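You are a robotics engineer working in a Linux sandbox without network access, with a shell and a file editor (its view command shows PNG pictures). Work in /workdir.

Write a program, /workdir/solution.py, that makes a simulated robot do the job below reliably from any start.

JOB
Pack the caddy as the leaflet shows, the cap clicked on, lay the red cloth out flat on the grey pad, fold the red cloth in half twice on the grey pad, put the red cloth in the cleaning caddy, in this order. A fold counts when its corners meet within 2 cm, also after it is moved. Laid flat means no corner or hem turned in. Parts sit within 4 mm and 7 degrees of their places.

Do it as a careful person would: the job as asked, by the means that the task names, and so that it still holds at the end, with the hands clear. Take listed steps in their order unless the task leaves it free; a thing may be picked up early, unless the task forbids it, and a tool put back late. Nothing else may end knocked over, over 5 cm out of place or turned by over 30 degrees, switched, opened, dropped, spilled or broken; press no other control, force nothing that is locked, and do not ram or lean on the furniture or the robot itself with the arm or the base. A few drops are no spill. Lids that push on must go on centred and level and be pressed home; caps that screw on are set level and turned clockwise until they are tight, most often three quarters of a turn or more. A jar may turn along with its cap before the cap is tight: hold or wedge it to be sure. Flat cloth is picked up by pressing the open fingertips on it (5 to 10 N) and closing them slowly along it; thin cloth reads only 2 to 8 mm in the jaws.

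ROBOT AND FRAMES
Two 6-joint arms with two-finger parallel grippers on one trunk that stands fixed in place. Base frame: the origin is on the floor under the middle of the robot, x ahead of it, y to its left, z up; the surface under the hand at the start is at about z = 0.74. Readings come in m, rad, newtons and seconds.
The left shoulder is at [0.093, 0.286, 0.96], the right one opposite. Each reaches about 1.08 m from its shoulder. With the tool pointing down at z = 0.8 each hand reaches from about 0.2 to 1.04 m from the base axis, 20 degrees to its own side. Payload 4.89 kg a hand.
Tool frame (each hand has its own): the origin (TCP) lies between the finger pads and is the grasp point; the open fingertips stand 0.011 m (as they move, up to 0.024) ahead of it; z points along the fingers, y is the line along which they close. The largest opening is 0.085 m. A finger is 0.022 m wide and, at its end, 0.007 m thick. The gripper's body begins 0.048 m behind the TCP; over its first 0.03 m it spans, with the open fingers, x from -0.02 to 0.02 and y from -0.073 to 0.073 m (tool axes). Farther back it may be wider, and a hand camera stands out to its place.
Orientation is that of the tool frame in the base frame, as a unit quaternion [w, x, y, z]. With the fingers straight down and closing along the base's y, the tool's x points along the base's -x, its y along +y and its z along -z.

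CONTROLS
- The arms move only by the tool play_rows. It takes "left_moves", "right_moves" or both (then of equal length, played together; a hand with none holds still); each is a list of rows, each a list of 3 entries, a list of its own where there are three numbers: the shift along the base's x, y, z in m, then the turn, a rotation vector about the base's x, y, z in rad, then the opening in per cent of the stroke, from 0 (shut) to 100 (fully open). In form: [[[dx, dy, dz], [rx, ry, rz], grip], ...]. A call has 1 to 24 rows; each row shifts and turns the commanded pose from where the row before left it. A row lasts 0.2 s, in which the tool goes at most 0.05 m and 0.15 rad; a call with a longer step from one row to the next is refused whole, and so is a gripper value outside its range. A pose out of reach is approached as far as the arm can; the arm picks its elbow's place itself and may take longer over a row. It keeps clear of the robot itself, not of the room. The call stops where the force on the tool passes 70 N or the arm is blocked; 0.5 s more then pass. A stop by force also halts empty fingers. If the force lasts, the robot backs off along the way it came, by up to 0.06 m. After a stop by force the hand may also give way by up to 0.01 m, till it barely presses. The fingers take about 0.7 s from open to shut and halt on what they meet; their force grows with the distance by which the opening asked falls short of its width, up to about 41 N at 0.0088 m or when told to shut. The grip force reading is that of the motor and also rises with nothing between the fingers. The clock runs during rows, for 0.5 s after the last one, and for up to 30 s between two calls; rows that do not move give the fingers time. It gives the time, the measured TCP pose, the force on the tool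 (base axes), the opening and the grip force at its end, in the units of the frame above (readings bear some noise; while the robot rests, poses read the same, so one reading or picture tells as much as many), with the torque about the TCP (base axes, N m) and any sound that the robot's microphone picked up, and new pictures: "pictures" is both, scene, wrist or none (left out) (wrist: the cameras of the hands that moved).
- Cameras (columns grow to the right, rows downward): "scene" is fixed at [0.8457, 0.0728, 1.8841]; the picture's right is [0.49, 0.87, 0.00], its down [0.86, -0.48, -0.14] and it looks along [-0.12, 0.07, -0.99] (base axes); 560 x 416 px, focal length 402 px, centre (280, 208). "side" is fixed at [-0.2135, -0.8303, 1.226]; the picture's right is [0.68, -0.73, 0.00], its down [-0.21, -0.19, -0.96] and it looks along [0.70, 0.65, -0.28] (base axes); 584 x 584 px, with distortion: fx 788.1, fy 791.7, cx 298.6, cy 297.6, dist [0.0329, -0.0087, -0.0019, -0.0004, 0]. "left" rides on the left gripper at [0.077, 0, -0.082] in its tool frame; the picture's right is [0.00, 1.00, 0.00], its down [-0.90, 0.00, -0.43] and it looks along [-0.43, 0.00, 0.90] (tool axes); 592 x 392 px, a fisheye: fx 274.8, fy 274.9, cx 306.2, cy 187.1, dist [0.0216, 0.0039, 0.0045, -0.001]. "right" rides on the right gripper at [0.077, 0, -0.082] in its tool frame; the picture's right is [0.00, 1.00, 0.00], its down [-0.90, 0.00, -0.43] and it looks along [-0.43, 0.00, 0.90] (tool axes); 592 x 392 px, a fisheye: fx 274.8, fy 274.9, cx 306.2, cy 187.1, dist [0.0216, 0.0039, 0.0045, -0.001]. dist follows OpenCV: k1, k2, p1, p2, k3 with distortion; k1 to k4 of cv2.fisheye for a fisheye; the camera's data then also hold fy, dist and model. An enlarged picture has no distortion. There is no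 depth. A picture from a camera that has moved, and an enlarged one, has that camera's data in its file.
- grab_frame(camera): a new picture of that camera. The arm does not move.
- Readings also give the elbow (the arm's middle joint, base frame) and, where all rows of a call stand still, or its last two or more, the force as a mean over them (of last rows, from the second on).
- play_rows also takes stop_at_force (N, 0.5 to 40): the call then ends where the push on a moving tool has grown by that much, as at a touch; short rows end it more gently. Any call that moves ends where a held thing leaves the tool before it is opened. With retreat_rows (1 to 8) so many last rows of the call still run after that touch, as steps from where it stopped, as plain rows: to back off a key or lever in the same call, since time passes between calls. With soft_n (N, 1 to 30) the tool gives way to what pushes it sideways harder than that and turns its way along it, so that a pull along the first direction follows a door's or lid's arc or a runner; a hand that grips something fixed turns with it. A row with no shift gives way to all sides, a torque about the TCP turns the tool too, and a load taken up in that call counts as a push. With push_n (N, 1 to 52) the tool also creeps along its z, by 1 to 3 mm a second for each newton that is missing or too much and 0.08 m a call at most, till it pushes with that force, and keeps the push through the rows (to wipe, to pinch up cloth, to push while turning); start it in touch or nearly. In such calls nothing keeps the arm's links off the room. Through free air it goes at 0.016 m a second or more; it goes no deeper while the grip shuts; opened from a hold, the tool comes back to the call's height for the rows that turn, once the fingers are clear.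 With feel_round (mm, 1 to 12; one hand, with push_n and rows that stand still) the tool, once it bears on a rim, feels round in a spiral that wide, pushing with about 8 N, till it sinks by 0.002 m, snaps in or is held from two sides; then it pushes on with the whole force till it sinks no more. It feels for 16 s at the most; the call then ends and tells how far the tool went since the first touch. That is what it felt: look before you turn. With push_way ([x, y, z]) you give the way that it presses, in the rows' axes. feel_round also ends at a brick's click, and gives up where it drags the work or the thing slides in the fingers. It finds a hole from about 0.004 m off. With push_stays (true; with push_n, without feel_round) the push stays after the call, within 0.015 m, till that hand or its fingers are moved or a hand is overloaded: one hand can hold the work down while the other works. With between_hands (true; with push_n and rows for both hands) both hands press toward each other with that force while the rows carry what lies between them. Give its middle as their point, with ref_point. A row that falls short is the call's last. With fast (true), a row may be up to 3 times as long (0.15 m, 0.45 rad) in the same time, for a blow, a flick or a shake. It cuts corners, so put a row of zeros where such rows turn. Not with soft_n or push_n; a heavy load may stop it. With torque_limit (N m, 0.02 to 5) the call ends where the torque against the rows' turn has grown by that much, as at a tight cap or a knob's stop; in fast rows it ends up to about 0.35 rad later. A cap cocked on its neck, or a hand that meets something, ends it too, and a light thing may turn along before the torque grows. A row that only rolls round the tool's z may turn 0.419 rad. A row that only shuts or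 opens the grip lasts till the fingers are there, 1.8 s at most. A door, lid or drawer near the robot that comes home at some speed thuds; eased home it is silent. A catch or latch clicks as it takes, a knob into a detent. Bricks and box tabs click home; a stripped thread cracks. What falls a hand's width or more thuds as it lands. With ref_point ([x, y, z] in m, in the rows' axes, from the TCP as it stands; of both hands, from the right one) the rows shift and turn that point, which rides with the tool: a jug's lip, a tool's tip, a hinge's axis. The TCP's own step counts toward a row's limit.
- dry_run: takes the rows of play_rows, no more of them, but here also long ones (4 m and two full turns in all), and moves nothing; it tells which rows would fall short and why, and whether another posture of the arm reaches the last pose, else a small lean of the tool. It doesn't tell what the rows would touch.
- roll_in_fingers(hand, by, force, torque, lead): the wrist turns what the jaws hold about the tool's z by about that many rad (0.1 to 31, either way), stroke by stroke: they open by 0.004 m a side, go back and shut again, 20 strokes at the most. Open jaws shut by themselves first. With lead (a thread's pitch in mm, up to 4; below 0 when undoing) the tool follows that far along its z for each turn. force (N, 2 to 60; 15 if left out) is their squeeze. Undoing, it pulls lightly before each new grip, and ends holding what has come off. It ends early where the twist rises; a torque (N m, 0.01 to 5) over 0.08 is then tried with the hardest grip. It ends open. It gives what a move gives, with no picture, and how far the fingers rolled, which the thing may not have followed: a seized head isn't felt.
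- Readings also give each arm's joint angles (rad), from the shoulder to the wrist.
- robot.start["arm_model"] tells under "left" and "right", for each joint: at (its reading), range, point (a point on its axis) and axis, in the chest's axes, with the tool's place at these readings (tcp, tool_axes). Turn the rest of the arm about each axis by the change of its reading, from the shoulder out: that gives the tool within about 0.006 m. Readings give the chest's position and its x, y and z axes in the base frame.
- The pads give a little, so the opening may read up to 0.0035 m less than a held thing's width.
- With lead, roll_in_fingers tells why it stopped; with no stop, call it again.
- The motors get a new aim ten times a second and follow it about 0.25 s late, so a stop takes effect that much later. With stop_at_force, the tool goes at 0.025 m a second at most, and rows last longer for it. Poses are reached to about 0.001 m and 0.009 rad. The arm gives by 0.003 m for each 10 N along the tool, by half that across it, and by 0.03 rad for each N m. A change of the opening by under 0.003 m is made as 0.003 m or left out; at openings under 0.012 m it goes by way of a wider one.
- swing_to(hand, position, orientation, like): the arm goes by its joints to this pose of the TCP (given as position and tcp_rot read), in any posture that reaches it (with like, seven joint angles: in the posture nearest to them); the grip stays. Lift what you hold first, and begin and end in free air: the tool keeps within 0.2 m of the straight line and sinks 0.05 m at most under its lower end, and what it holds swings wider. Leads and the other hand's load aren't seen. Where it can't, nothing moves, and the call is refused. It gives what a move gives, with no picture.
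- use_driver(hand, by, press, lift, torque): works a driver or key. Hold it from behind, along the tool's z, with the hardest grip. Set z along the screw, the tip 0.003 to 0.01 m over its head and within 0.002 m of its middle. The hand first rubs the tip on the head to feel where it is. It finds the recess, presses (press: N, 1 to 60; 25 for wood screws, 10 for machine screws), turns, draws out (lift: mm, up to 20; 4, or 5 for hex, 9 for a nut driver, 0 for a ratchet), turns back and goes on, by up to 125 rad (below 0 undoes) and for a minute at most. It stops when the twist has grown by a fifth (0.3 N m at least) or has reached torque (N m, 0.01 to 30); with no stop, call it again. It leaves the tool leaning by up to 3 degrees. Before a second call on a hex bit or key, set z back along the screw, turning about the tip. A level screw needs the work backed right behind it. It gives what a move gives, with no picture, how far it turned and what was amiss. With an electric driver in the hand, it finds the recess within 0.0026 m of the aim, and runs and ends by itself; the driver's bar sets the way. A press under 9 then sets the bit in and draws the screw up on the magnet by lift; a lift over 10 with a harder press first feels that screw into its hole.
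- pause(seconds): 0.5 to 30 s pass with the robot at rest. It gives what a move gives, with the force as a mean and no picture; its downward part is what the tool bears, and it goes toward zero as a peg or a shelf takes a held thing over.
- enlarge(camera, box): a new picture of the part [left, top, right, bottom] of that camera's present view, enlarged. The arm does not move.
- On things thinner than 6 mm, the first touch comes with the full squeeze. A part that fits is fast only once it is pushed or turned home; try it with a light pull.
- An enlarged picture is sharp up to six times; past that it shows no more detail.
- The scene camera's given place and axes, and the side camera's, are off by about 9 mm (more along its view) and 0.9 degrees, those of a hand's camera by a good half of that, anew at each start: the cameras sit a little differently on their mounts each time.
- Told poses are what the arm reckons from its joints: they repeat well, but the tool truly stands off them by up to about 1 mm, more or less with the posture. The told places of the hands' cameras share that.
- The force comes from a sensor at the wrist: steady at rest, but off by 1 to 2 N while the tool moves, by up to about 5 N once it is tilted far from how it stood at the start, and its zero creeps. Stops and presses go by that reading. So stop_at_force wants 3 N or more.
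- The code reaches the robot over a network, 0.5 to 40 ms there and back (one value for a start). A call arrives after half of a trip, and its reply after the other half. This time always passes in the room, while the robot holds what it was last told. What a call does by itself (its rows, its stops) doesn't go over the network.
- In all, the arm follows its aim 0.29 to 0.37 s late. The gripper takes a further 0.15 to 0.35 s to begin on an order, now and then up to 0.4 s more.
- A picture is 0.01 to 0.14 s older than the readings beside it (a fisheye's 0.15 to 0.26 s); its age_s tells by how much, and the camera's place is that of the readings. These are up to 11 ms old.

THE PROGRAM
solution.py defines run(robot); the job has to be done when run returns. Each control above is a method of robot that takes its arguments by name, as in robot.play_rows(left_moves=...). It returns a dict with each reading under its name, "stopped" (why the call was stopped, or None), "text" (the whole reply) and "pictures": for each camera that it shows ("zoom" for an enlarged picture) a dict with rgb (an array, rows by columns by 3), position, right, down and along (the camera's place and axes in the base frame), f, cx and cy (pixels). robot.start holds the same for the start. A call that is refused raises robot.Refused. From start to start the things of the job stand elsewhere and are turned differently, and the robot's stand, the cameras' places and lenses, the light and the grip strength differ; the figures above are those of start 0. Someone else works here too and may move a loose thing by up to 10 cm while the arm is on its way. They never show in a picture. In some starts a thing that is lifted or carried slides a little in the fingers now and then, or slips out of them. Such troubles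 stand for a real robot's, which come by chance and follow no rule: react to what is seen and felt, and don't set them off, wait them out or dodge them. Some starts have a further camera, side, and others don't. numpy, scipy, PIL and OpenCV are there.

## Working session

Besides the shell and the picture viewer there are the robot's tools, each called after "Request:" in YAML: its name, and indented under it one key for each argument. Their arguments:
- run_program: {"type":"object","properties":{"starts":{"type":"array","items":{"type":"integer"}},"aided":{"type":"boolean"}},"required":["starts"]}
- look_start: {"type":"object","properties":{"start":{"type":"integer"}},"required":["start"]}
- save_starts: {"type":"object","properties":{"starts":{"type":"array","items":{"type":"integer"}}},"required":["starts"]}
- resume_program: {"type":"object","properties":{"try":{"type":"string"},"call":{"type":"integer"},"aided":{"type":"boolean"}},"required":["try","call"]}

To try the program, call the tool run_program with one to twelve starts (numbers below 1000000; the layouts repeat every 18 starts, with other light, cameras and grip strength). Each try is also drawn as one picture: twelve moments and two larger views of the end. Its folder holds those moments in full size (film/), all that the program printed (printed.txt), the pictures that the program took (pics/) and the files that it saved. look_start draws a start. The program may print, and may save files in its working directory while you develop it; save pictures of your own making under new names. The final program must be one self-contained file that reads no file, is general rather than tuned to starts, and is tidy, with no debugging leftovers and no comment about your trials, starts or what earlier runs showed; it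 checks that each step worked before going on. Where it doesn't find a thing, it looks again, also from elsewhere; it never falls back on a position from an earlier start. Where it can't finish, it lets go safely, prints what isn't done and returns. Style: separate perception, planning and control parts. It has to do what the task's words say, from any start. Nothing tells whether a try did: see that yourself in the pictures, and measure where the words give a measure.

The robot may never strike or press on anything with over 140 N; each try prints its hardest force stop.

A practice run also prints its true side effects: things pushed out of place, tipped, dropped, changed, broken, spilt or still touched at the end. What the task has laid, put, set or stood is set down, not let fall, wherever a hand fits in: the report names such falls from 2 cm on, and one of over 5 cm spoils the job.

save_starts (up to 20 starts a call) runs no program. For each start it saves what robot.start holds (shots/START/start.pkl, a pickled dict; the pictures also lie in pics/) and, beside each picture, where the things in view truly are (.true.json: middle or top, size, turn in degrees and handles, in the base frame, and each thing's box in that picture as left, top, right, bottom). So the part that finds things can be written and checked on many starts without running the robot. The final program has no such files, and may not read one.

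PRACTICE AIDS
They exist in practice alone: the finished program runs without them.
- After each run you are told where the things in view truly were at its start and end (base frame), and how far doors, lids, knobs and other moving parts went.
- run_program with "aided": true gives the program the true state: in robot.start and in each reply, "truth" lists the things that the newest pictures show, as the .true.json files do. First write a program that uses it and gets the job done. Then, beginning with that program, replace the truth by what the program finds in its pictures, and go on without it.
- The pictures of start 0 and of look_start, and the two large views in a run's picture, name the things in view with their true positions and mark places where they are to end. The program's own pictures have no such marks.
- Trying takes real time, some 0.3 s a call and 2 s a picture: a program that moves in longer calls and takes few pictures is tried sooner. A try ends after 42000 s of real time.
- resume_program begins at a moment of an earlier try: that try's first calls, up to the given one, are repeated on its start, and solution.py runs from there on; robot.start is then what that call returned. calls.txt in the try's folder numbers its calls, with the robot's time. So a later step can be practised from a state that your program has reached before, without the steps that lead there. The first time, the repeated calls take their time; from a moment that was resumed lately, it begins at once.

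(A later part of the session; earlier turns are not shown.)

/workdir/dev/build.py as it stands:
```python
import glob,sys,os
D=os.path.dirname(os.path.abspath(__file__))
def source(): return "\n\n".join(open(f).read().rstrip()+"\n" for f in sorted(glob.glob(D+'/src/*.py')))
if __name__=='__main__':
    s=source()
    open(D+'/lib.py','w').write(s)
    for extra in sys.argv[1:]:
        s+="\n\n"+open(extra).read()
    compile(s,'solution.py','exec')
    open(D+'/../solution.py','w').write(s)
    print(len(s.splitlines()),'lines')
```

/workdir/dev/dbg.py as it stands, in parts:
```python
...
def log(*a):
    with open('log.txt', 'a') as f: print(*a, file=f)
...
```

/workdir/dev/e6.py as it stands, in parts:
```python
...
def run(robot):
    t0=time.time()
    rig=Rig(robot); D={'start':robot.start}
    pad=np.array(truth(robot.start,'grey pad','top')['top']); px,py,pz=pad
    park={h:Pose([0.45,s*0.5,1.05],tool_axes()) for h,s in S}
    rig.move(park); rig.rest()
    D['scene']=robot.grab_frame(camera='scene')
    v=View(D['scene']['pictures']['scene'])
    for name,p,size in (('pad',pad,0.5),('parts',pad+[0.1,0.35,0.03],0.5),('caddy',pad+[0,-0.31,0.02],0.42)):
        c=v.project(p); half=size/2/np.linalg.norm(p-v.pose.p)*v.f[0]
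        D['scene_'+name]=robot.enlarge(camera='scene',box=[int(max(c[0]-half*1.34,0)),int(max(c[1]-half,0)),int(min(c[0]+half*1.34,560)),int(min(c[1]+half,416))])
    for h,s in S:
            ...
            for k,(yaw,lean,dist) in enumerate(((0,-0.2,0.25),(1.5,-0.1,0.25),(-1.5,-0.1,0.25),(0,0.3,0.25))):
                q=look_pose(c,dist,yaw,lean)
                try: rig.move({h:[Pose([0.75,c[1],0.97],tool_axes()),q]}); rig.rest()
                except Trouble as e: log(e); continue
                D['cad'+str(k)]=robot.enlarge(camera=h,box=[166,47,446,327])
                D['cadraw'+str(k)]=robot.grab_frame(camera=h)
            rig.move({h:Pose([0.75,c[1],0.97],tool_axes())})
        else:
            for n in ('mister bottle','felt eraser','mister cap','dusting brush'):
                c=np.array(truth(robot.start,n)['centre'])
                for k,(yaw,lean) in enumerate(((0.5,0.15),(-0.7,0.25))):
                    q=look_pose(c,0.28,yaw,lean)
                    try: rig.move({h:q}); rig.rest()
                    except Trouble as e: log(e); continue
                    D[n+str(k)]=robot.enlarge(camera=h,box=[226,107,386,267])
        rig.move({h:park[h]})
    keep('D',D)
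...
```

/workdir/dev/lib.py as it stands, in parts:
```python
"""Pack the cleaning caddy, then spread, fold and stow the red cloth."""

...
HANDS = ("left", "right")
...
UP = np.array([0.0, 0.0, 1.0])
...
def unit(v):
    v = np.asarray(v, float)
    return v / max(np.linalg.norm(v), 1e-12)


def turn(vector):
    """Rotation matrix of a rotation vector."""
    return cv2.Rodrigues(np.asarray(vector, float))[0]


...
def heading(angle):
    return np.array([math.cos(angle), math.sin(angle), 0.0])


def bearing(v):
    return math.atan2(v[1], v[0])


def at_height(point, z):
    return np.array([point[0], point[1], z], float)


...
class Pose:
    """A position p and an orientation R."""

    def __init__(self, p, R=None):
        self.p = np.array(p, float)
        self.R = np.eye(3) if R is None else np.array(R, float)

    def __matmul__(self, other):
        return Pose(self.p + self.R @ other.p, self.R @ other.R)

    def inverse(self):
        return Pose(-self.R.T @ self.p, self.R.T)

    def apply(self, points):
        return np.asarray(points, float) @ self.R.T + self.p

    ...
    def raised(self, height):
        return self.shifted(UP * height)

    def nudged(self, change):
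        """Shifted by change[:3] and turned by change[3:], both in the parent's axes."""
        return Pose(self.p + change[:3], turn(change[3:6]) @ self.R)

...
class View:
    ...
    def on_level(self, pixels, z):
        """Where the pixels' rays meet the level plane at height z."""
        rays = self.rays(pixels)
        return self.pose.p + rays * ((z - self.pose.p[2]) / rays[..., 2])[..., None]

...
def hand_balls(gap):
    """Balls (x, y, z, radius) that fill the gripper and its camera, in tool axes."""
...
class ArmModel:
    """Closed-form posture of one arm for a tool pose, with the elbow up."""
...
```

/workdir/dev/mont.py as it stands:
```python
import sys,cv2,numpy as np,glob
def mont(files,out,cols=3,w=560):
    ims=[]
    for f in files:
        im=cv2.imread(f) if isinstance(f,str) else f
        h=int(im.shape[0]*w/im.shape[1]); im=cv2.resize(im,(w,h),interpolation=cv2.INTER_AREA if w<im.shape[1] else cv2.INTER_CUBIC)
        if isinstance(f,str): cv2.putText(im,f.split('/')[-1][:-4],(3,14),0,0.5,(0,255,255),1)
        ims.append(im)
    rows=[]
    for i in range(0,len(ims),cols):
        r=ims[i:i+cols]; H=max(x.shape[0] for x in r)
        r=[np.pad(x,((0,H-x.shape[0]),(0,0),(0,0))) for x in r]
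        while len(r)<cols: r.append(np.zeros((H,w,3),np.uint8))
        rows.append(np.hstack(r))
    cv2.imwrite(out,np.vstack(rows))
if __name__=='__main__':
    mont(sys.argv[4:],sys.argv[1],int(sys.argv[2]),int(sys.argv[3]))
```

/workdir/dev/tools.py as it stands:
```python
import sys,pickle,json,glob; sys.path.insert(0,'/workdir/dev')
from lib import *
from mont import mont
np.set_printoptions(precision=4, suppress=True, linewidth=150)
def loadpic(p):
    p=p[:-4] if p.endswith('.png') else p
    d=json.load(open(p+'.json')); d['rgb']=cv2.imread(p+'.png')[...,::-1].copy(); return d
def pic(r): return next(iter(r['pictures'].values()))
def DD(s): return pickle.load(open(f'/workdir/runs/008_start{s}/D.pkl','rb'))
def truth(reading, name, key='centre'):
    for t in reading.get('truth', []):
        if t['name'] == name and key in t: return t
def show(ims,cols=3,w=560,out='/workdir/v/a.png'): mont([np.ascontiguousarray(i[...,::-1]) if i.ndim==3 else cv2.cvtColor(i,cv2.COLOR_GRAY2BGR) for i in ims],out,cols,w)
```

View /workdir/v/a.png

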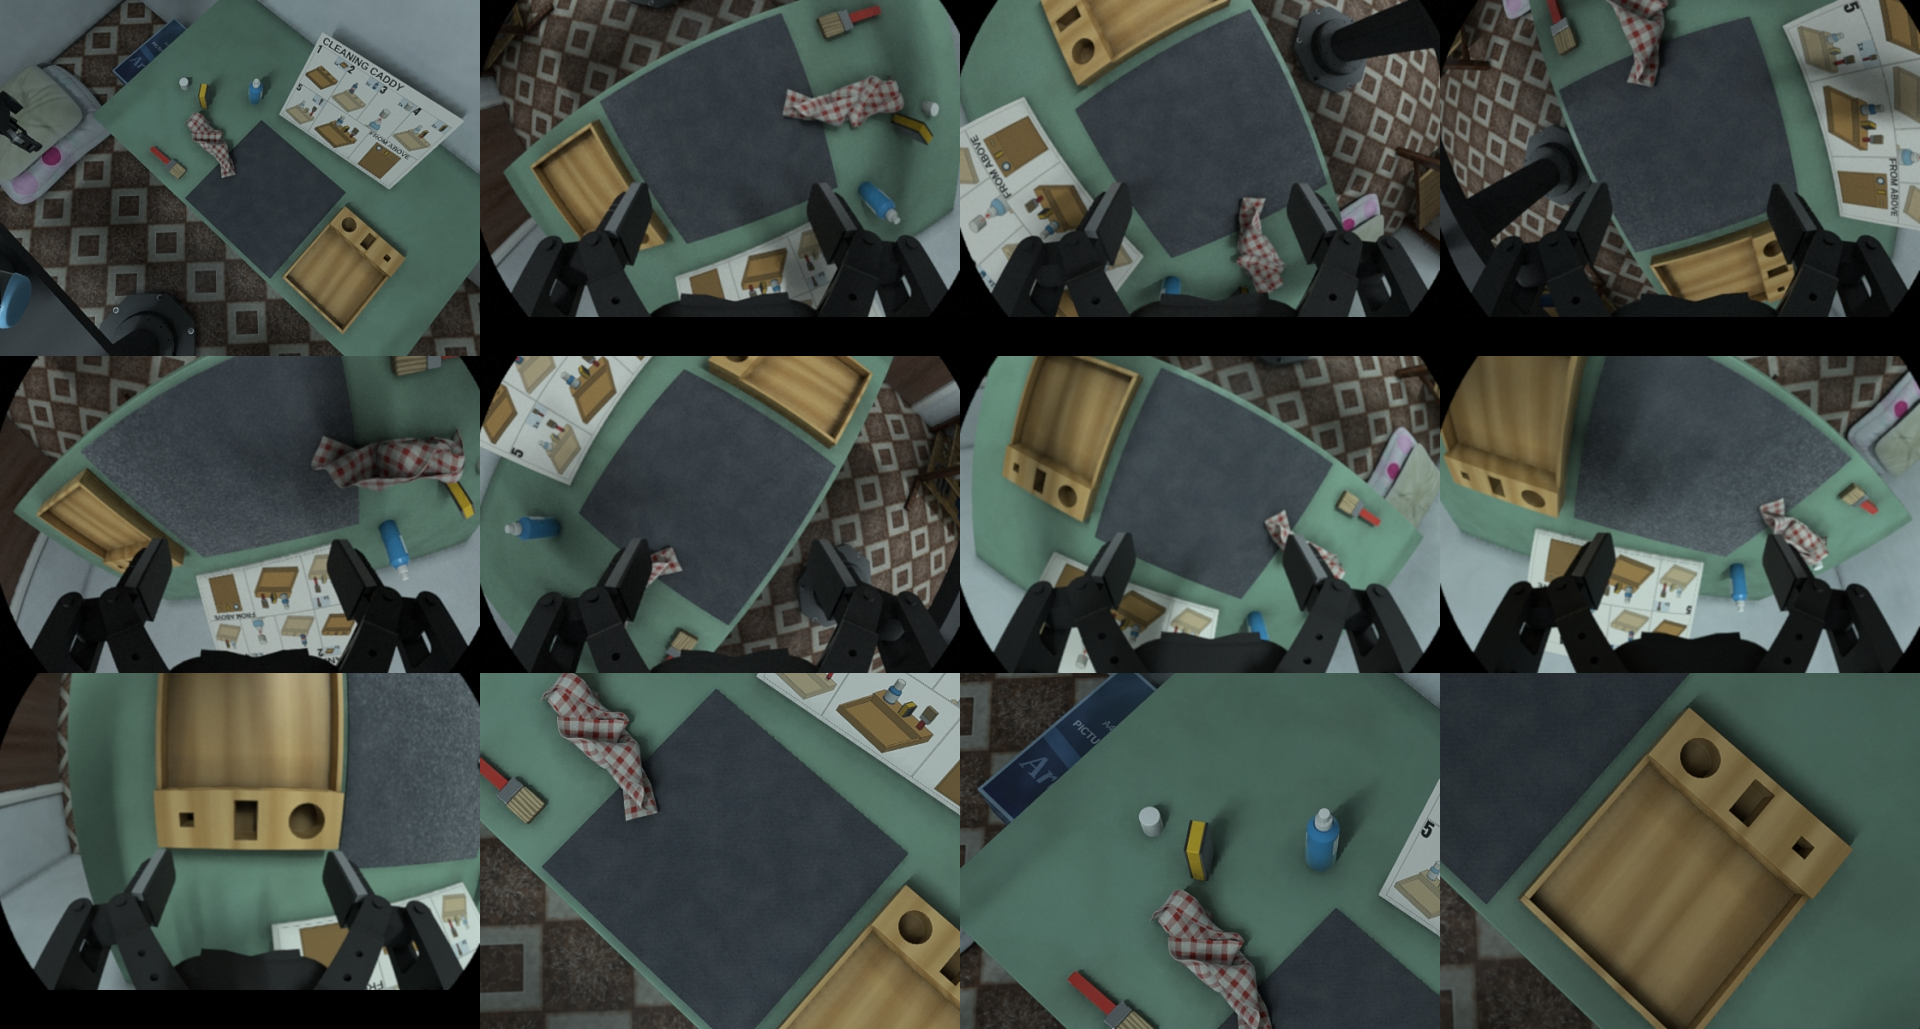

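```bash
cd /workdir/dev; cat > src/20_camera.py <<'EOF'
# ======================================================================================
# Perception: cameras and colours
# ======================================================================================

TABLE_COLOUR = np.array([0.70, 1.0, 0.83], np.float32)


def colour_gains(rgb):
    """Channel gains that take a camera's colour cast out, judged by the green table."""
    pixels = cv2.blur(rgb, (5, 5)).reshape(-1, 3).astype(float) + 1
    green = pixels[(pixels[:, 1] > 1.15 * pixels[:, 0]) & (pixels[:, 1] > 1.03 * pixels[:, 2])
                   & (pixels[:, 1] > 25)]
    if len(green) < 500:
        return np.ones(3, np.float32)
    return (TABLE_COLOUR / np.median(green / green[:, 1:2], axis=0)).astype(np.float32)


class Lens:
    """Maps between pixels and rays in the camera's own axes."""

    def __init__(self, picture):
        self.f = np.array([picture["f"], picture.get("fy", picture["f"])], float)
        self.centre = np.array([picture["cx"], picture["cy"]], float) - 0.5
        self.fisheye = picture.get("model") == "fisheye"
        self.dist = np.asarray(picture.get("dist", np.zeros(5)), float)
        self.size = np.array(picture["rgb"].shape[1::-1])

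    def pixels(self, local):
        x, y, z = local[..., 0], local[..., 1], local[..., 2]
        k = self.dist
        if self.fisheye:
            r = np.maximum(np.hypot(x, y), 1e-9)
            a = np.arctan2(r, z)
            s = a * a
            scale = a * (1 + s * (k[0] + s * (k[1] + s * (k[2] + s * k[3])))) / r
            u, v = x * scale, y * scale
        else:
            z = np.maximum(z, 1e-4)
            u, v = x / z, y / z
            if k.any():
                s = np.minimum(u * u + v * v, 1.0)
                radial = 1 + s * (k[0] + s * (k[1] + s * k[4]))
                u, v = (u * radial + 2 * k[2] * u * v + k[3] * (s + 2 * u * u),
                        v * radial + 2 * k[3] * u * v + k[2] * (s + 2 * v * v))
        return np.stack([u, v], -1) * self.f + self.centre

    def rays(self, pixels):
        pixels = np.asarray(pixels, float)
        flat = np.ascontiguousarray(pixels.reshape(-1, 1, 2))
        K = np.array([[self.f[0], 0, self.centre[0]], [0, self.f[1], self.centre[1]], [0, 0, 1]])
        undistort = cv2.fisheye.undistortPoints if self.fisheye else cv2.undistortPoints
        rays = np.column_stack([undistort(flat, K, self.dist)[:, 0], np.ones(len(flat))])
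        rays /= np.linalg.norm(rays, axis=1, keepdims=True)
        return rays.reshape(pixels.shape[:-1] + (3,))


def told_pose(picture):
    axes = np.column_stack([picture["right"], picture["down"], picture["along"]])
    return Pose(picture["position"], Rotation.from_matrix(axes).as_matrix())


class Camera:
    """What is known of one camera: its lens, its colour cast and how it sits on its mount."""

    def __init__(self, name, picture, tool=None):
        self.name = name
        self.lens = Lens(picture)
        self.gains = colour_gains(picture["rgb"])
        self.mount = told_pose(picture) if tool is None else tool.inverse() @ told_pose(picture)
        self.correction = Pose(np.zeros(3))


class View:
    """One picture, with the balls of the arms that may hide things in it."""

    def __init__(self, camera, picture, blockers=None):
        self.camera = camera
        self.lens = Lens(picture)
        self.told = told_pose(picture)
        self.rgb = picture["rgb"].astype(np.float32) * camera.gains
        self.blockers = np.zeros((0, 4)) if blockers is None else blockers
        self._colours = None

    @property
    def pose(self):
        return self.told @ self.camera.correction

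    @property
    def colours(self):
        if self._colours is None:
            self._colours = Colours(cv2.GaussianBlur(self.rgb, (0, 0), 1.0))
        return self._colours

    def project(self, points):
        pose = self.pose
        return self.lens.pixels((np.asarray(points, float) - pose.p) @ pose.R)

    def rays(self, pixels):
        return self.lens.rays(pixels) @ self.pose.R.T

    def on_level(self, pixels, z):
        """Where the pixels' rays meet the level plane at height z."""
        rays, eye = self.rays(pixels), self.pose.p
        return eye + rays * ((z - eye[2]) / np.minimum(rays[..., 2], -1e-3))[..., None]

    def pixel_size(self, point):
        return np.linalg.norm(point - self.pose.p) / self.lens.f[0]

    def frames(self, points, margin=2.0):
        px = self.project(points)
        inside = ((px > margin) & (px < self.lens.size - 1 - margin)).all(-1)
        if self.lens.fisheye:
            inside &= np.linalg.norm(px - self.lens.centre, axis=-1) < 1.03 * self.lens.f[0]
        return inside

    def shows(self, points, margin=2.0):
        """Which of the points lie in the picture and not behind an arm."""
        points = np.asarray(points, float)
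        eye = self.pose.p
        reach = np.linalg.norm(points - eye, axis=1)
        balls = self.blockers[:, :3] - eye
        along = (points - eye) / reach[:, None] @ balls.T
        hit = (((balls ** 2).sum(1) - along ** 2 < self.blockers[:, 3] ** 2)
               & (along > 0) & (along < reach[:, None]))
        return self.frames(points, margin) & ~hit.any(1)

    def sample(self, pixels, image=None):
        """The picture's values at a two-dimensional array of pixels."""
        pixels = np.asarray(pixels, np.float32)
        return cv2.remap(self.rgb if image is None else image, pixels[..., 0], pixels[..., 1],
                         cv2.INTER_LINEAR)


class Colours:
    """Masks of the colours that occur, by hue alone where that tells them apart."""

    def __init__(self, rgb):
        logs = np.log(rgb + 2.0)
        red, blue = logs[..., 0] - logs[..., 1], logs[..., 2] - logs[..., 1]
        self.level = rgb.mean(-1)
        self.redness = red
        self.green = (red < -0.2) & (blue < -0.06) & (blue > -0.36)
        self.blue = (blue > 0.16) & (red < -0.4)
        self.yellow = (blue < -0.95) & (red > 0.0)
        self.wood = (red > 0.08) & (red < 0.5) & (blue < -0.26) & (blue > -0.95)
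        self.red = (red > 0.6) & (blue > -0.3)
        self.pink = (red > 0.17) & (blue > -0.22)
        self.grey = (np.abs(red + 0.02) < 0.16) & (blue > -0.16) & (blue < 0.3)


class Plan:
    """A square grid on a level plane, onto which pictures are laid as seen from above."""

    def __init__(self, centre, size, step):
        counts = np.round(np.broadcast_to(size, 2) / step).astype(int)
        self.step, self.z = step, centre[2]
        self.origin = np.array(centre[:2]) - (counts - 1) * step / 2
        self.cells = np.stack(np.meshgrid(np.arange(counts[0]), np.arange(counts[1])), -1)
        self.points = self.point(self.cells)

    def point(self, cells):
        flat = self.origin + np.asarray(cells, float) * self.step
        return np.concatenate([flat, np.full(flat.shape[:-1] + (1,), self.z)], -1)

    def cell(self, points):
        return (np.asarray(points)[..., :2] - self.origin) / self.step

    def picture(self, view):
        blur = 0.4 * self.step / view.pixel_size(self.points.mean((0, 1)))
        image = cv2.GaussianBlur(view.rgb, (0, 0), blur) if blur > 0.4 else view.rgb
        return view.sample(view.project(self.points), image)

    def seen(self, view):
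        """Mask of the cells that the view shows."""
        coarse = self.points[::6, ::6]
        shown = view.shows(coarse.reshape(-1, 3)).reshape(coarse.shape[:2])
        return np.repeat(np.repeat(shown, 6, 0), 6, 1)[:self.points.shape[0], :self.points.shape[1]]
EOF
cat > src/25_edges.py <<'EOF'
# ======================================================================================
# Perception: fitting models to the edges in pictures
# ======================================================================================

NOT_GREEN = (0.45, -1.0, 0.55)
BRIGHT = (0.4, 0.35, 0.25)
WOODEN = (1.0, -0.6, -0.4)
BLUISH = (-0.5, -0.5, 1.0)
YELLOWISH = (0.7, 0.3, -1.0)
REDDISH = (1.0, -0.8, -0.2)
WHITISH = (0.7, -0.2, 0.5)


class Edges:
    """Points on a model's edges, the way out across each, and the tint that falls off there."""

    def __init__(self, points=(), along=(), outward=(), tint=BRIGHT):
        self.points = np.reshape(points, (-1, 3))
        self.along, self.outward, self.tint = (
            np.broadcast_to(np.reshape(a, (-1, 3)), self.points.shape) if len(self.points)
            else self.points for a in (along, outward, tint))

    def __add__(self, other):
        return Edges(*(np.vstack([getattr(self, k), getattr(other, k)])
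                       for k in ("points", "along", "outward", "tint")))

    def only(self, keep):
        return Edges(self.points[keep], self.along[keep], self.outward[keep], self.tint[keep])

    @staticmethod
    def line(a, b, outward, tint, spacing=0.004, trim=0.002):
        a, b = np.array(a, float), np.array(b, float)
        way = unit(b - a)
        count = max(2, int(np.linalg.norm(b - a) / spacing))
        return Edges(np.linspace(a + trim * way, b - trim * way, count), way, outward, tint)

    @staticmethod
    def ring(centre, radius, tint, count=36, inward=False):
        angles = np.arange(count) * 2 * math.pi / count
        radial = np.column_stack([np.cos(angles), np.sin(angles), np.zeros(count)])
        return Edges(centre + radius * radial, np.cross(UP, radial),
                     -radial if inward else radial, tint)

    @staticmethod
    def frame(centre, size, tint, spacing=0.004, inward=False):
        """The four sides of a level rectangle."""
        edges = Edges()
        for outward in np.array([[1.0, 0, 0], [0, 1.0, 0], [-1.0, 0, 0], [0, -1.0, 0]]):
            half = np.append(size, 0.0) / 2
            middle, side = centre + outward * half, np.cross(UP, outward) * half
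            edges += Edges.line(middle - side, middle + side, -outward if inward else outward,
                                tint, spacing)
        return edges


class Matches:
    """Where a model's edge points were found in one view."""

    def __init__(self, view, pose, edges, reach):
        self.view = view
        pixel = view.pixel_size(pose.p)
        span = int(np.clip(reach / pixel, 3, 60))
        edges = edges.only(view.shows(pose.apply(edges.points), 4))
        self.tried = len(edges.points)
        self.points, self.found, self.normals = np.zeros((0, 3)), np.zeros((0, 2)), np.zeros((0, 2))
        self.pixel = pixel
        if not self.tried:
            return
        px = view.project(pose.apply(edges.points))
        along = view.project(pose.apply(edges.points + 1e-4 * edges.along)) - px
        out = view.project(pose.apply(edges.points + 1e-4 * edges.outward)) - px
        along /= np.linalg.norm(along, axis=1, keepdims=True) + 1e-12
        normals = np.column_stack([along[:, 1], -along[:, 0]])
        normals *= np.sign((normals * out).sum(1))[:, None]
        steps = np.arange(-span - 3, span + 4)
        line = px[:, None] + steps[None, :, None] * normals[:, None]
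        profile = sum(view.sample(line + s * along[:, None]) for s in (-2, -1, 0, 1, 2)) / 5
        tint = (profile * edges.tint[:, None]).sum(-1)
        fall = -ndimage.gaussian_filter1d(tint, 1.2, axis=1, order=1)
        favour = 1 - 0.4 * (steps / (span + 3)) ** 2
        best = np.argmax((fall * favour)[:, 3:-3], axis=1) + 3
        rows = np.arange(len(best))
        before, peak, after = (fall[rows, best + k] for k in (-1, 0, 1))
        level = profile.mean(-1)[rows, best] + 8
        good = (peak >= before) & (peak >= after) & (peak > 0.012 * level)
        offset = steps[best] + 0.5 * (before - after) / np.minimum(before - 2 * peak + after, -1e-6)
        self.points = edges.points[good]
        self.found = (px + offset[:, None] * normals)[good]
        self.normals = normals[good]

    def misses(self, pose, eye=None):
        """How far (m) each point of the model at this pose lies from its edge in the picture."""
        eye = eye or self.view.pose
        px = self.view.lens.pixels((pose.apply(self.points) - eye.p) @ eye.R)
        return ((px - self.found) * self.normals).sum(1) * self.pixel


def solve(misses, prior, start, scale):
    """Gauss-Newton steps on the misses (m), which count less beyond scale, and a linear prior."""
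    x = np.array(start, float)
    for _ in range(4):
        r = misses(x)
        J = np.column_stack([(misses(x + 1e-5 * e) - r) / 1e-5 for e in np.eye(len(x))])
        step = np.zeros(len(x))
        for _ in range(5):
            weight = 1 / (1 + ((r + J @ step) / scale) ** 2) ** 2 / EDGE_DOUBT ** 2
            step = np.linalg.solve(J.T @ (J * weight[:, None]) + np.diag(prior ** -2.0),
                                   -J.T @ (weight * r) - (x + 0.0) / prior ** 2)
        x += step
        if np.abs(step).max() < 5e-5:
            break
    return x


EDGE_DOUBT = 0.001


def fit_pose(model, pose, views, doubt, reaches=(0.008, 0.004, 0.002)):
    """Moves the model onto its edges, within doubt (m and rad, in base axes).

    Returns the pose and the share of the edge points in view that then fit."""
    doubt = np.array(doubt, float)
    free = np.flatnonzero(doubt)
    embed = np.eye(6)[:, free]
    x = np.zeros(len(free))

    def placed(change):
        return pose.nudged(embed @ change)

    matches = []
    for reach in reaches:
        now = placed(x)
        matches = [Matches(v, now, model.edges(now.inverse().apply(v.pose.p)), reach) for v in views]
        if sum(len(m.points) for m in matches) < 8:
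            return now, 0.0
        x = solve(lambda c: np.concatenate([m.misses(placed(c)) for m in matches]),
                  doubt[free], x, 0.5 * reach)
    fitting = sum((np.abs(m.misses(placed(x))) < 0.0006 + 0.5 * m.pixel).sum() for m in matches)
    return placed(x), fitting / sum(m.tried for m in matches)
EOF
cat > src/30_fixtures.py <<'EOF'
# ======================================================================================
# Perception: the pad, the caddy and the leaflet
# ======================================================================================

TABLE_HEIGHT = 0.74
WORK_AREA = ((0.9, 0.0, TABLE_HEIGHT), (0.9, 1.7))


def best_rectangle(plan, inside, around, size, yaws):
    """The level pose of a rectangle that is full of one mask and ringed by another."""
    reach = int(np.hypot(*size) / 2 / plan.step) + 8
    grid = np.stack(np.meshgrid(*[np.arange(-reach, reach + 1)] * 2), -1) * plan.step
    best = (-1.0, None)
    for yaw in yaws:
        beyond = (np.abs(grid @ turn(UP * yaw)[:2, :2]) - np.array(size) / 2).max(-1)
        body, ring = beyond < 0, (beyond > 0) & (beyond < 0.015)
        score = sum(share * cv2.filter2D(mask.astype(np.float32), -1,
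                                         (kernel / kernel.sum()).astype(np.float32),
                                         borderType=cv2.BORDER_CONSTANT)
                    for share, mask, kernel in ((0.6, inside, body), (0.4, around, ring)))
        _, top, _, cell = cv2.minMaxLoc(score)
        if top > best[0]:
            best = (top, Pose(plan.point(cell), turn(UP * yaw)))
    return best


class Pad:
    """The grey pad; its frame lies in the middle of its top."""

    SIDE, THICKNESS = 0.356, 0.004

    @classmethod
    def edges(cls, eye):
        edges = Edges.frame(np.zeros(3), [cls.SIDE] * 2, NOT_GREEN, 0.008)
        flank_shows = ((eye - edges.points) * edges.outward).sum(1) > 0
        edges.points[flank_shows, 2] = -cls.THICKNESS
        return edges

    @classmethod
    def spot(cls, view):
        plan = Plan(*WORK_AREA, 0.005)
        colours = Colours(plan.picture(view))
        if colours.green.sum() < 100:
            return None
        dark = colours.grey & (colours.level < 1.1 * np.median(colours.level[colours.green]))
        score, pose = best_rectangle(plan, dark & plan.seen(view), colours.green, [cls.SIDE] * 2,
                                     np.radians(np.arange(-45, 45, 3)))
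        return pose.raised(cls.THICKNESS) if score > 0.6 else None


def calibrate(pad, views):
    """Fits the pad's pose and the way each camera sits on its mount to views of the pad."""
    cameras = list({v.camera.name: v.camera for v in views}.values())
    doubts = [[0.004] * 3 + [0.007] * 3 if c.name in HANDS else [0.008] * 3 + [0.012] * 3
              for c in cameras]
    prior = np.concatenate([[0.05, 0.05, 0.01, 0.2]] + doubts)
    origin = Pose(np.zeros(3))

    def unpack(x):
        return (pad.nudged(np.array([x[0], x[1], x[2], 0, 0, x[3]])),
                {c.name: origin.nudged(x[4 + 6 * i:10 + 6 * i]) for i, c in enumerate(cameras)})

    def misses(x):
        pose, corrections = unpack(x)
        return np.concatenate([m.misses(pose, m.view.told @ corrections[m.view.camera.name])
                               for m in matches])

    x = np.zeros(len(prior))
    for reach in (0.025, 0.015, 0.008, 0.004, 0.003):
        pose, corrections = unpack(x)
        for camera in cameras:
            camera.correction = corrections[camera.name]
        matches = [Matches(v, pose, Pad.edges(pose.inverse().apply(v.pose.p)), reach) for v in views]
        x = solve(misses, prior, x, 0.4 * reach)
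    pose, corrections = unpack(x)
    for camera in cameras:
        camera.correction = corrections[camera.name]
    shares = [(np.abs(m.misses(pose)) < 0.0012).sum() / max(m.tried, 1) for m in matches]
    return pose, shares
EOF
cat >> tools.py <<'EOF'
class FakeRig:
    def __init__(s,start):
        s.arms={h:ArmModel(start['arm_model'][h],np.array(start['chest position'])) for h in HANDS}
        s.cams={n:Camera(n,p,s.pose(start,n) if n in HANDS else None) for n,p in start['pictures'].items()}
    def pose(s,r,h):
        w,x,y,z=r[h+'_tcp_rot']; return Pose(r[h+'_position'],Rotation.from_quat([x,y,z,w]).as_matrix())
    def view(s,cam,r,gap=0.085):
        p=pic(r) if 'pictures' in r else r
        if cam in HANDS:
            tool=told_pose(p)@s.cams[cam].mount.inverse(); b=hand_balls(gap); b=b[b[:,0]<0.05]
            return View(s.cams[cam],p,np.column_stack([tool.apply(b[:,:3]),b[:,3]+0.002]))
        return View(s.cams[cam],p)
def draw(view,pose,edges,im=None,col=(255,0,255),k=1):
    im=np.clip(view.rgb*1.3,0,255).astype(np.uint8) if im is None else im
    if im.shape[1]==view.rgb.shape[1] and k>1: im=cv2.resize(im,None,fx=k,fy=k,interpolation=cv2.INTER_CUBIC)
    P=pose.apply(edges.points); P=P[view.shows(P)]
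    for u in view.project(P): cv2.circle(im,tuple((((u+0.5)*k-0.5)*16).astype(int)),14,col,-1,cv2.LINE_AA,4)
    return im
def calib(s):
    D=DD(s); R=FakeRig(D['start'])
    sc=R.view('scene',D['scene']); pad=Pad.spot(sc)
    views=[R.view('scene',D['scene_pad'])]+[R.view(h,D[h+k]) for h in HANDS for k in '01234' if h+k in D]
    p,sh=calibrate(pad,views)
    return D,R,p,sh,views,pad
EOF
python3 build.py; cat > /tmp/t.py <<'EOF'
from tools import *
import time
for s in (1,5,11,18,22,35):
    t=time.time(); D,R,p,sh,views,p0=calib(s)
    print(s,p0.p,p.p-truth(D['start'],'grey pad','top')['top'],round(bearing(p.R[:,0]),4),np.round(sh,2),round(time.time()-t,1))
    for n in ('scene','left','right'): c=R.cams[n]; print('   ',n,c.correction.p*1000,np.degrees(Rotation.from_matrix(c.correction.R).as_rotvec()),c.gains)
show([draw(v,p,Pad.edges(p.inverse().apply(v.pose.p))) for v in views[:3]],3,592)
EOF
PYTHONPATH=. python3 /tmp/t.py
```

```text
685 linesTraceback (most recent call last):
  File "/tmp/t.py", line 1, in <module>
    from tools import *
  File "/workdir/dev/tools.py", line 2, in <module>
    from lib import *
  File "/workdir/dev/lib.py", line 6, in <module>
    import cv2
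ModuleNotFoundError: No module named 'cv2'
```

```bash
cd /workdir/dev; echo $PYTHONPATH; mkdir -p t; cp /tmp/t.py t_cal.py; python3 t_cal.py
```

```text
  File "/workdir/dev/t_cal.py", line 4, in <module>
    t=time.time(); D,R,p,sh,views,p0=calib(s)
                                     ~~~~~^^^
  File "/workdir/dev/tools.py", line 36, in calib
    p,sh=calibrate(pad,views)
         ~~~~~~~~~^^^^^^^^^^^
  File "/workdir/dev/lib.py", line 482, in calibrate
    pose, corrections = unpack(x)
                        ~~~~~~^^^
  File "/workdir/dev/lib.py", line 472, in unpack
    return (pad.nudged(np.array([x[0], x[1], x[2], 0, 0, x[3]])),
            ^^^^^^^^^^
AttributeError: 'NoneType' object has no attribute 'nudged'
```

```bash
cd /workdir/dev; cat > t_col.py <<'EOF'
from tools import *
rows={}
for s in range(18):
    st=pickle.load(open(f'/workdir/shots/{s}/start.pkl','rb')); R=FakeRig(st)
    th=sum([json.load(open(f'/workdir/shots/{s}/pics/000_{c}.true.json'))['things'] for c in ('scene','left','right')],[]); T={'truth':th}
    pad=np.array(truth(T,'grey pad','top')['top'])
    for cam in ('scene','left','right'):
        v=R.view(cam,st['pictures'][cam])
        pts={'pad':pad+[0.1,0.05,0],'table':pad+[0.0,0.62,0] if cam!='right' else pad+[-0.1,-0.48,0],'wood':pad+[0.085,-0.33,0.038],'tray':pad+[0,-0.3,0.0]}
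        for k,p in pts.items():
            if v.shows([p],6)[0]:
                u=v.project(p).astype(int); c=np.median(v.rgb[u[1]-2:u[1]+3,u[0]-2:u[0]+3].reshape(-1,3),0); l=np.log(c+2)
                rows.setdefault((k,cam),[]).append([l[0]-l[1],l[2]-l[1],c.mean()])
        rows.setdefault(('gain',cam),[]).append(R.cams[cam].gains)
for k,v in sorted(rows.items()): v=np.array(v); print(k,len(v),np.percentile(v,[10,50,90],axis=0).T.round(2).tolist())
EOF
python3 t_col.py
```

```text
('gain', 'left') 18 [[0.87, 0.9, 0.97], [1.0, 1.0, 1.0], [0.93, 0.96, 1.0]]
('gain', 'right') 18 [[0.87, 0.91, 0.95], [1.0, 1.0, 1.0], [0.94, 0.96, 0.99]]
('gain', 'scene') 18 [[0.88, 0.9, 0.95], [1.0, 1.0, 1.0], [0.94, 0.97, 1.0]]
('pad', 'left') 9 [[-0.19, -0.18, -0.16], [-0.02, -0.01, -0.0], [58.55, 64.57, 78.29]]
('pad', 'right') 11 [[-0.19, -0.18, -0.16], [-0.01, 0.0, 0.01], [57.85, 68.25, 72.26]]
('pad', 'scene') 18 [[-0.2, -0.18, -0.17], [-0.01, 0.01, 0.03], [45.14, 50.28, 57.69]]
('table', 'left') 12 [[-0.45, -0.4, -0.18], [-0.03, 0.18, 0.21], [37.52, 49.93, 99.48]]
('table', 'right') 18 [[-0.37, -0.35, -0.34], [-0.19, -0.18, -0.18], [57.6, 70.01, 93.66]]
('table', 'scene') 18 [[-0.41, -0.34, -0.11], [-0.16, 0.22, 0.36], [30.2, 40.45, 69.0]]
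('tray', 'left') 10 [[0.1, 0.12, 0.12], [-0.54, -0.5, -0.47], [69.8, 79.86, 90.89]]
('tray', 'right') 13 [[-0.18, 0.11, 0.12], [-0.53, -0.51, -0.05], [26.1, 80.67, 96.94]]
('tray', 'scene') 18 [[0.08, 0.11, 0.13], [-0.53, -0.49, -0.46], [53.31, 72.32, 88.06]]
('wood', 'left') 7 [[0.06, 0.08, 0.14], [-0.58, -0.46, -0.44], [61.03, 83.71, 97.17]]
('wood', 'right') 6 [[0.05, 0.06, 0.08], [-0.45, -0.44, -0.43], [89.8, 101.42, 119.92]]
('wood', 'scene') 18 [[0.06, 0.08, 0.13], [-0.56, -0.46, -0.44], [39.04, 82.97, 99.74]]
```

```bash
cd /workdir/dev; python3 - <<'EOF'
s=open('src/20_camera.py').read()
s=s.replace("[0.70, 1.0, 0.83]","[0.775, 1.0, 0.865]")
s=s.replace("(red < -0.2) & (blue < -0.06) & (blue > -0.36)","(red < -0.15) & (red > -0.5) & (blue < -0.05) & (blue > -0.3)")
s=s.replace("(np.abs(red + 0.02) < 0.16) & (blue > -0.16) & (blue < 0.3)","(np.abs(red + 0.03) < 0.13) & (blue > -0.1) & (blue < 0.25)")
s=s.replace("> 1.15 * pixels[:, 0]) & (pixels[:, 1] > 1.03 * pixels[:, 2])","> 1.13 * pixels[:, 0]) & (pixels[:, 1] > 1.04 * pixels[:, 2])")
open('src/20_camera.py','w').write(s)
EOF
python3 build.py; python3 t_cal.py
```

```text
685 lines
1 [ 0.7475 -0.1275  0.744 ] [-0.0005 -0.0005 -0.0003] -0.0004 [0.96 0.94 0.95 0.95 0.95 0.95 0.95 0.95] 0.8
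    scene [-1.4006  2.5449 -7.3759] [ 1.2262  0.6827 -0.0202] [1.0437 1.     0.9731]
    left [ 1.1003 -1.114  -2.4448] [-0.1939  0.0049 -0.2627] [0.9847 1.     0.9702]
    right [ 1.5002  0.8902 -4.4868] [-0.3024  0.3175  0.1876] [0.9879 1.     1.0053]
5 [ 0.8075 -0.1225  0.744 ] [ 0.0002 -0.0247  0.0008] 0.0083 [0.94 0.44 0.37 0.44 0.48 0.45 0.47 0.49] 0.9
    scene [ 5.5287 -1.2393 -1.0599] [ 0.7965 -0.7488 -0.3395] [0.9933 1.     1.0164]
    left [-14.7842   5.0853   1.246 ] [-0.7602  0.5357 -0.384 ] [1.0238 1.     1.0092]
    right [-0.0757 -3.0287 -3.2182] [-0.4406 -0.5624 -0.791 ] [1.0293 1.     1.0149]
11 [0.7925 0.0725 0.744 ] [-0.0015  0.     -0.001 ] -0.0042 [1.   1.   1.   0.99 0.93 0.99 1.   0.96 0.88] 0.8
    scene [ 0.5794  3.9843 -3.7773] [-0.5237 -0.078   0.7463] [1.0302 1.     1.0107]
    left [-0.9554  5.3233 -9.0567] [-0.0599 -0.0655  0.1706] [1.0645 1.     0.9784]
    right [-3.3163 -2.7807 -2.5399] [-0.5392 -0.7795 -0.5387] [1.0451 1.     1.0048]
18 [0.7925 0.0075 0.744 ] [-0.0007  0.      0.0008] -0.0006 [0.95 0.93 0.96 0.92 0.93 0.98 0.95 0.94 0.96 0.96 0.95] 0.9
    scene [  0.0431   0.0821 -13.1707] [-0.039  -0.6485  0.0476] [0.9875 1.     1.0646]
    left [ 1.0631  4.0528 -5.7423] [-0.6849  0.3481 -0.3798] [0.9852 1.     1.038 ]
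    right [-3.8759  0.4453 -2.2689] [0.3168 0.5516 0.0445] [1.0307 1.     1.0214]
22 [0.7775 0.0025 0.744 ] [-0.0005  0.0001 -0.0012] -0.0044 [0.96 0.94 0.97 0.95 0.89 0.99 0.97 0.94 0.96 0.95 0.93] 0.9
    scene [ 3.4427  0.5188 17.4937] [ 0.4762 -0.3301 -0.0164] [1.0709 1.     0.9692]
    left [-2.9576  6.2725  2.2836] [-0.1194  0.9333 -0.4393] [1.0412 1.     0.9754]
    right [-1.1116  5.6876 -2.5607] [-0.6314  0.1843 -0.4002] [1.056  1.     0.9876]
35 [ 0.8325 -0.0225  0.744 ] [-0.0014  0.0004  0.0002] 0.0049 [0.93 0.74 0.92 0.78 0.7  0.77] 0.5
    scene [ 9.0089  1.7353 23.1024] [0.0115 0.3117 0.5633] [1.0142 1.     0.981 ]
    left [-2.1684 -2.4042  5.2899] [-0.434   0.6374 -0.3101] [1.0023 1.     1.0092]
    right [ 3.0815  4.6809 -6.8593] [-0.4965  0.3937 -0.2748] [1.0135 1.     0.9989]
```

View /workdir/v/a.png

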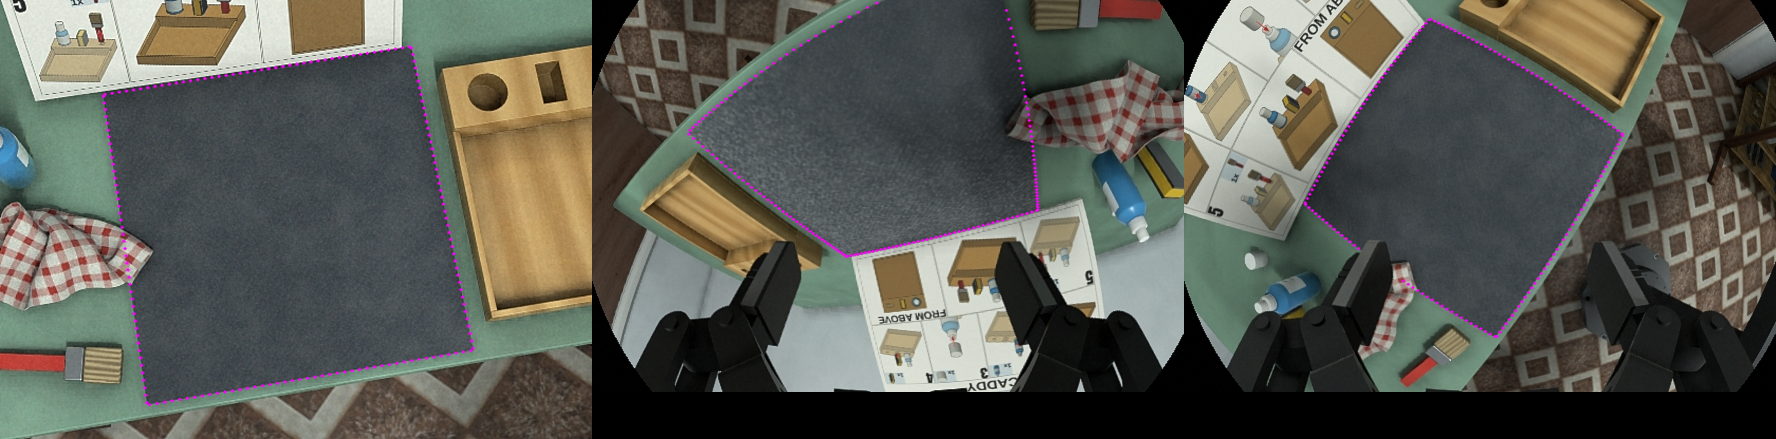

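```bash
cd /workdir/dev; cat > t_meas.py <<'EOF'
from tools import *
ims=[]
for s in (18,11):
    D,R,p,sh,views,p0=calib(s)
    c=np.array(truth(D['start'],'cleaning caddy','top')['top'])+[0.031,0,0]; c[2]=0.782
    plan=Plan(c+[0.105,0,0],(0.09,0.24),0.0002)
    for k in '012':
        if 'cad'+k not in D: continue
        v=R.view('right',D['cad'+k]); im=plan.picture(v)
        g=im[...,0]
        def prof(a,b):
            P=np.linspace(c+a,c+b,int(np.linalg.norm(np.subtract(a,b))/0.0001)+1); u=v.sample(v.project(P)[None])[0,:,0]
            d=ndimage.gaussian_filter1d(u,4,order=1); i=[j for j in range(1,len(d)-1) if abs(d[j])>0.35 and abs(d[j])>=abs(d[j-1]) and abs(d[j])>abs(d[j+1])]
            ax=np.argmax(np.abs(np.subtract(a,b))); return [round((P[j]-c)[ax]*1000,1)*1.0 for j in i]
        print(s,k,'y',np.array(prof([0.105,-0.12,0],[0.105,0.12,0])))
        for y in (-0.07,0.0,0.07): print('    x',y,np.array(prof([0.06,y,0],[0.15,y,0])))
        if s==18: ims.append(np.clip(im.transpose(1,0,2)*1.3,0,255).astype(np.uint8))
D,R,p,sh,views,p0=calib(22)
ims2=[]
for n in ('mister bottle','felt eraser','mister cap','dusting brush'):
    t=truth(D['start'],n); c=np.array(t['centre'])
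    for k in '01':
        if n+k not in D: continue
        v=R.view('left',D[n+k]); 
        if 'brush' in n:
            ex=heading(math.radians(t['yaw'])); ez=np.cross(UP,ex); c2=at_height(c,0.754)
        elif 'eraser' in n:
            continue
        else:
            ex=unit(np.cross(c-v.pose.p,UP)); ez=UP; c2=c
        a,b=np.meshgrid(np.arange(-0.04,0.04,0.0002),np.arange(0.075,-0.075,-0.0002))
        im=np.clip(v.sample(v.project(c2+a[...,None]*ex+b[...,None]*ez))*1.3,0,255).astype(np.uint8)
        for z in range(-70,71,10): cv2.line(im,(0,375-z*5),(400 if z%50==0 else 25,375-z*5),(255,0,255),1); cv2.putText(im,str(z),(28,378-z*5),0,0.45,(255,255,0))
        for x in range(-30,31,10): cv2.line(im,(200+x*5,0),(200+x*5,30),(255,0,255),1)
        ims2.append(im)
v=R.view('left',D['felt eraser0']); t=truth(D['start'],'felt eraser'); ex=heading(math.radians(t['yaw'])); ez=np.cross(UP,ex)
im=np.clip(v.sample(v.project(at_height(t['centre'],0.825)+a[...,None]*ex+b[...,None]*ez))*1.3,0,255).astype(np.uint8)
for z in range(-70,71,10): cv2.line(im,(0,375-z*5),(25,375-z*5),(255,0,255),1); cv2.putText(im,str(z),(28,378-z*5),0,0.45,(255,255,0))
for x in range(-30,31,10): cv2.line(im,(200+x*5,0),(200+x*5,300),(255,0,255),1)
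show(ims2[:1]+ims2[2:3]+ims2[-1:]+[im],4,400)
EOF
python3 t_meas.py
```

```text
18 0 y [-112.5  -90.1  -81.4  -79.5  -76.6  -74.2  -72.   -63.4  -21.8  -18.3  -16.6  -14.2    5.     6.7    7.3    8.7   10.7   46.3   70.7   71.9   74.6
   76.2   77.7   78.9   80.9   89.2   90.9  112.7  114.9  117.2]
    x -0.07 [ 64.7  65.7  67.   69.6  70.6  95.9 100.4 104.4 106.8 113.8 115.1 140.  143.1 145.3 148.8]
    x 0.0 [ 62.5  64.8  65.8  67.7  69.7  70.8  81.2  92.3  95.2  97.6 116.6 117.6 128.5 129.6 140.  144.2 146.1]
    x 0.07 [ 61.7  64.8  65.9  68.4  69.7  70.7  82.7  97.5 100.1 102.4 105.3 112.4 113.5 114.7 121.2 126.9 128.1 140.  144.3 148.5]
18 1 y [-115.  -112.1  -80.7  -65.8  -64.3  -62.8  -18.1  -16.1   -4.6   -0.9    1.     9.4   11.2   34.    46.7   59.8   65.2   69.3   71.1   91.1  113.
  117.   119. ]
    x -0.07 [ 69.1  70.2  95.5 111.3 113.2 139.4]
    x 0.0 [ 69.1  70.2  80.5  82.8 123.5 124.8 127.9 129.1 139.4]
    x 0.07 [ 69.   81.9  83.4  87.8  89.   97.8 110.5 114.3 118.5 126.5 127.6 139.3]
18 2 y [-113.3  -82.2  -80.2  -73.   -64.2  -19.2  -17.2   -5.8   -4.5    9.9   40.    45.5   47.7   50.6   51.7   52.8   56.    77.1   80.6   89.1   90.2
  112. ]
    x -0.07 [ 69.5  95.8 111.7 113.8 139.9]
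    x 0.0 [ 69.7  81.   82.5  98.6 102.4 122.7 124.8 128.5 140. ]
    x 0.07 [ 65.5  67.4  69.7  82.6  99.  100.7 102.5 106.3 121.6 122.5 124.4 127.  128.1 140.1]
11 0 y [-111.6  -80.7  -77.   -74.4  -63.   -16.3    5.2    8.6   10.6   40.2   46.4   70.2   73.    75.4   78.4   90.   112.1  114.1]
    x -0.07 [ 62.8  64.2  67.8  94.1 102.4 105.1 111.6 137.9 143.1]
    x 0.0 [ 61.   63.1  64.3  66.1  67.9  69.3  79.7  90.2  93.1 114.6 115.8 126.2 127.8 138.1 146.6]
    x 0.07 [ 63.3  64.6  68.2  69.5  81.4  97.7 100.1 102.  110.2 111.8 113.3 125.  126.5 138.3 144. ]
11 1 y [-116.6 -113.5  -82.2  -67.8  -64.5  -20.5  -18.    -6.7   -3.1    8.9   44.6   55.1   58.2   59.5   63.6   66.9   69.2   88.6  110.6  119.1]
    x -0.07 [ 66.1  68.4  94.6 110.4 112.2 138.3]
    x 0.0 [ 68.7  80.2  82.  124.8 127.  138.7]
    x 0.07 [ 64.   68.9  82.2 113.6 115.1 125.5 139. ]
11 2 y [-111.3  -80.   -77.5  -69.4  -62.4  -15.3   -2.7   11.6   47.2   52.1   54.5   77.9   79.8   81.6   82.8   91.2  113. ]
    x -0.07 [ 69.1  95.3 103.9 111.3 113.  139.2]
    x 0.0 [ 69.5  80.8  97.9  99.6 101.3 104.1 110.  122.  127.7 139.4]
    x 0.07 [ 66.4  69.8  82.5  99.7 103.2 105.2 121.  122.2 126.5 127.9 139.6]
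```

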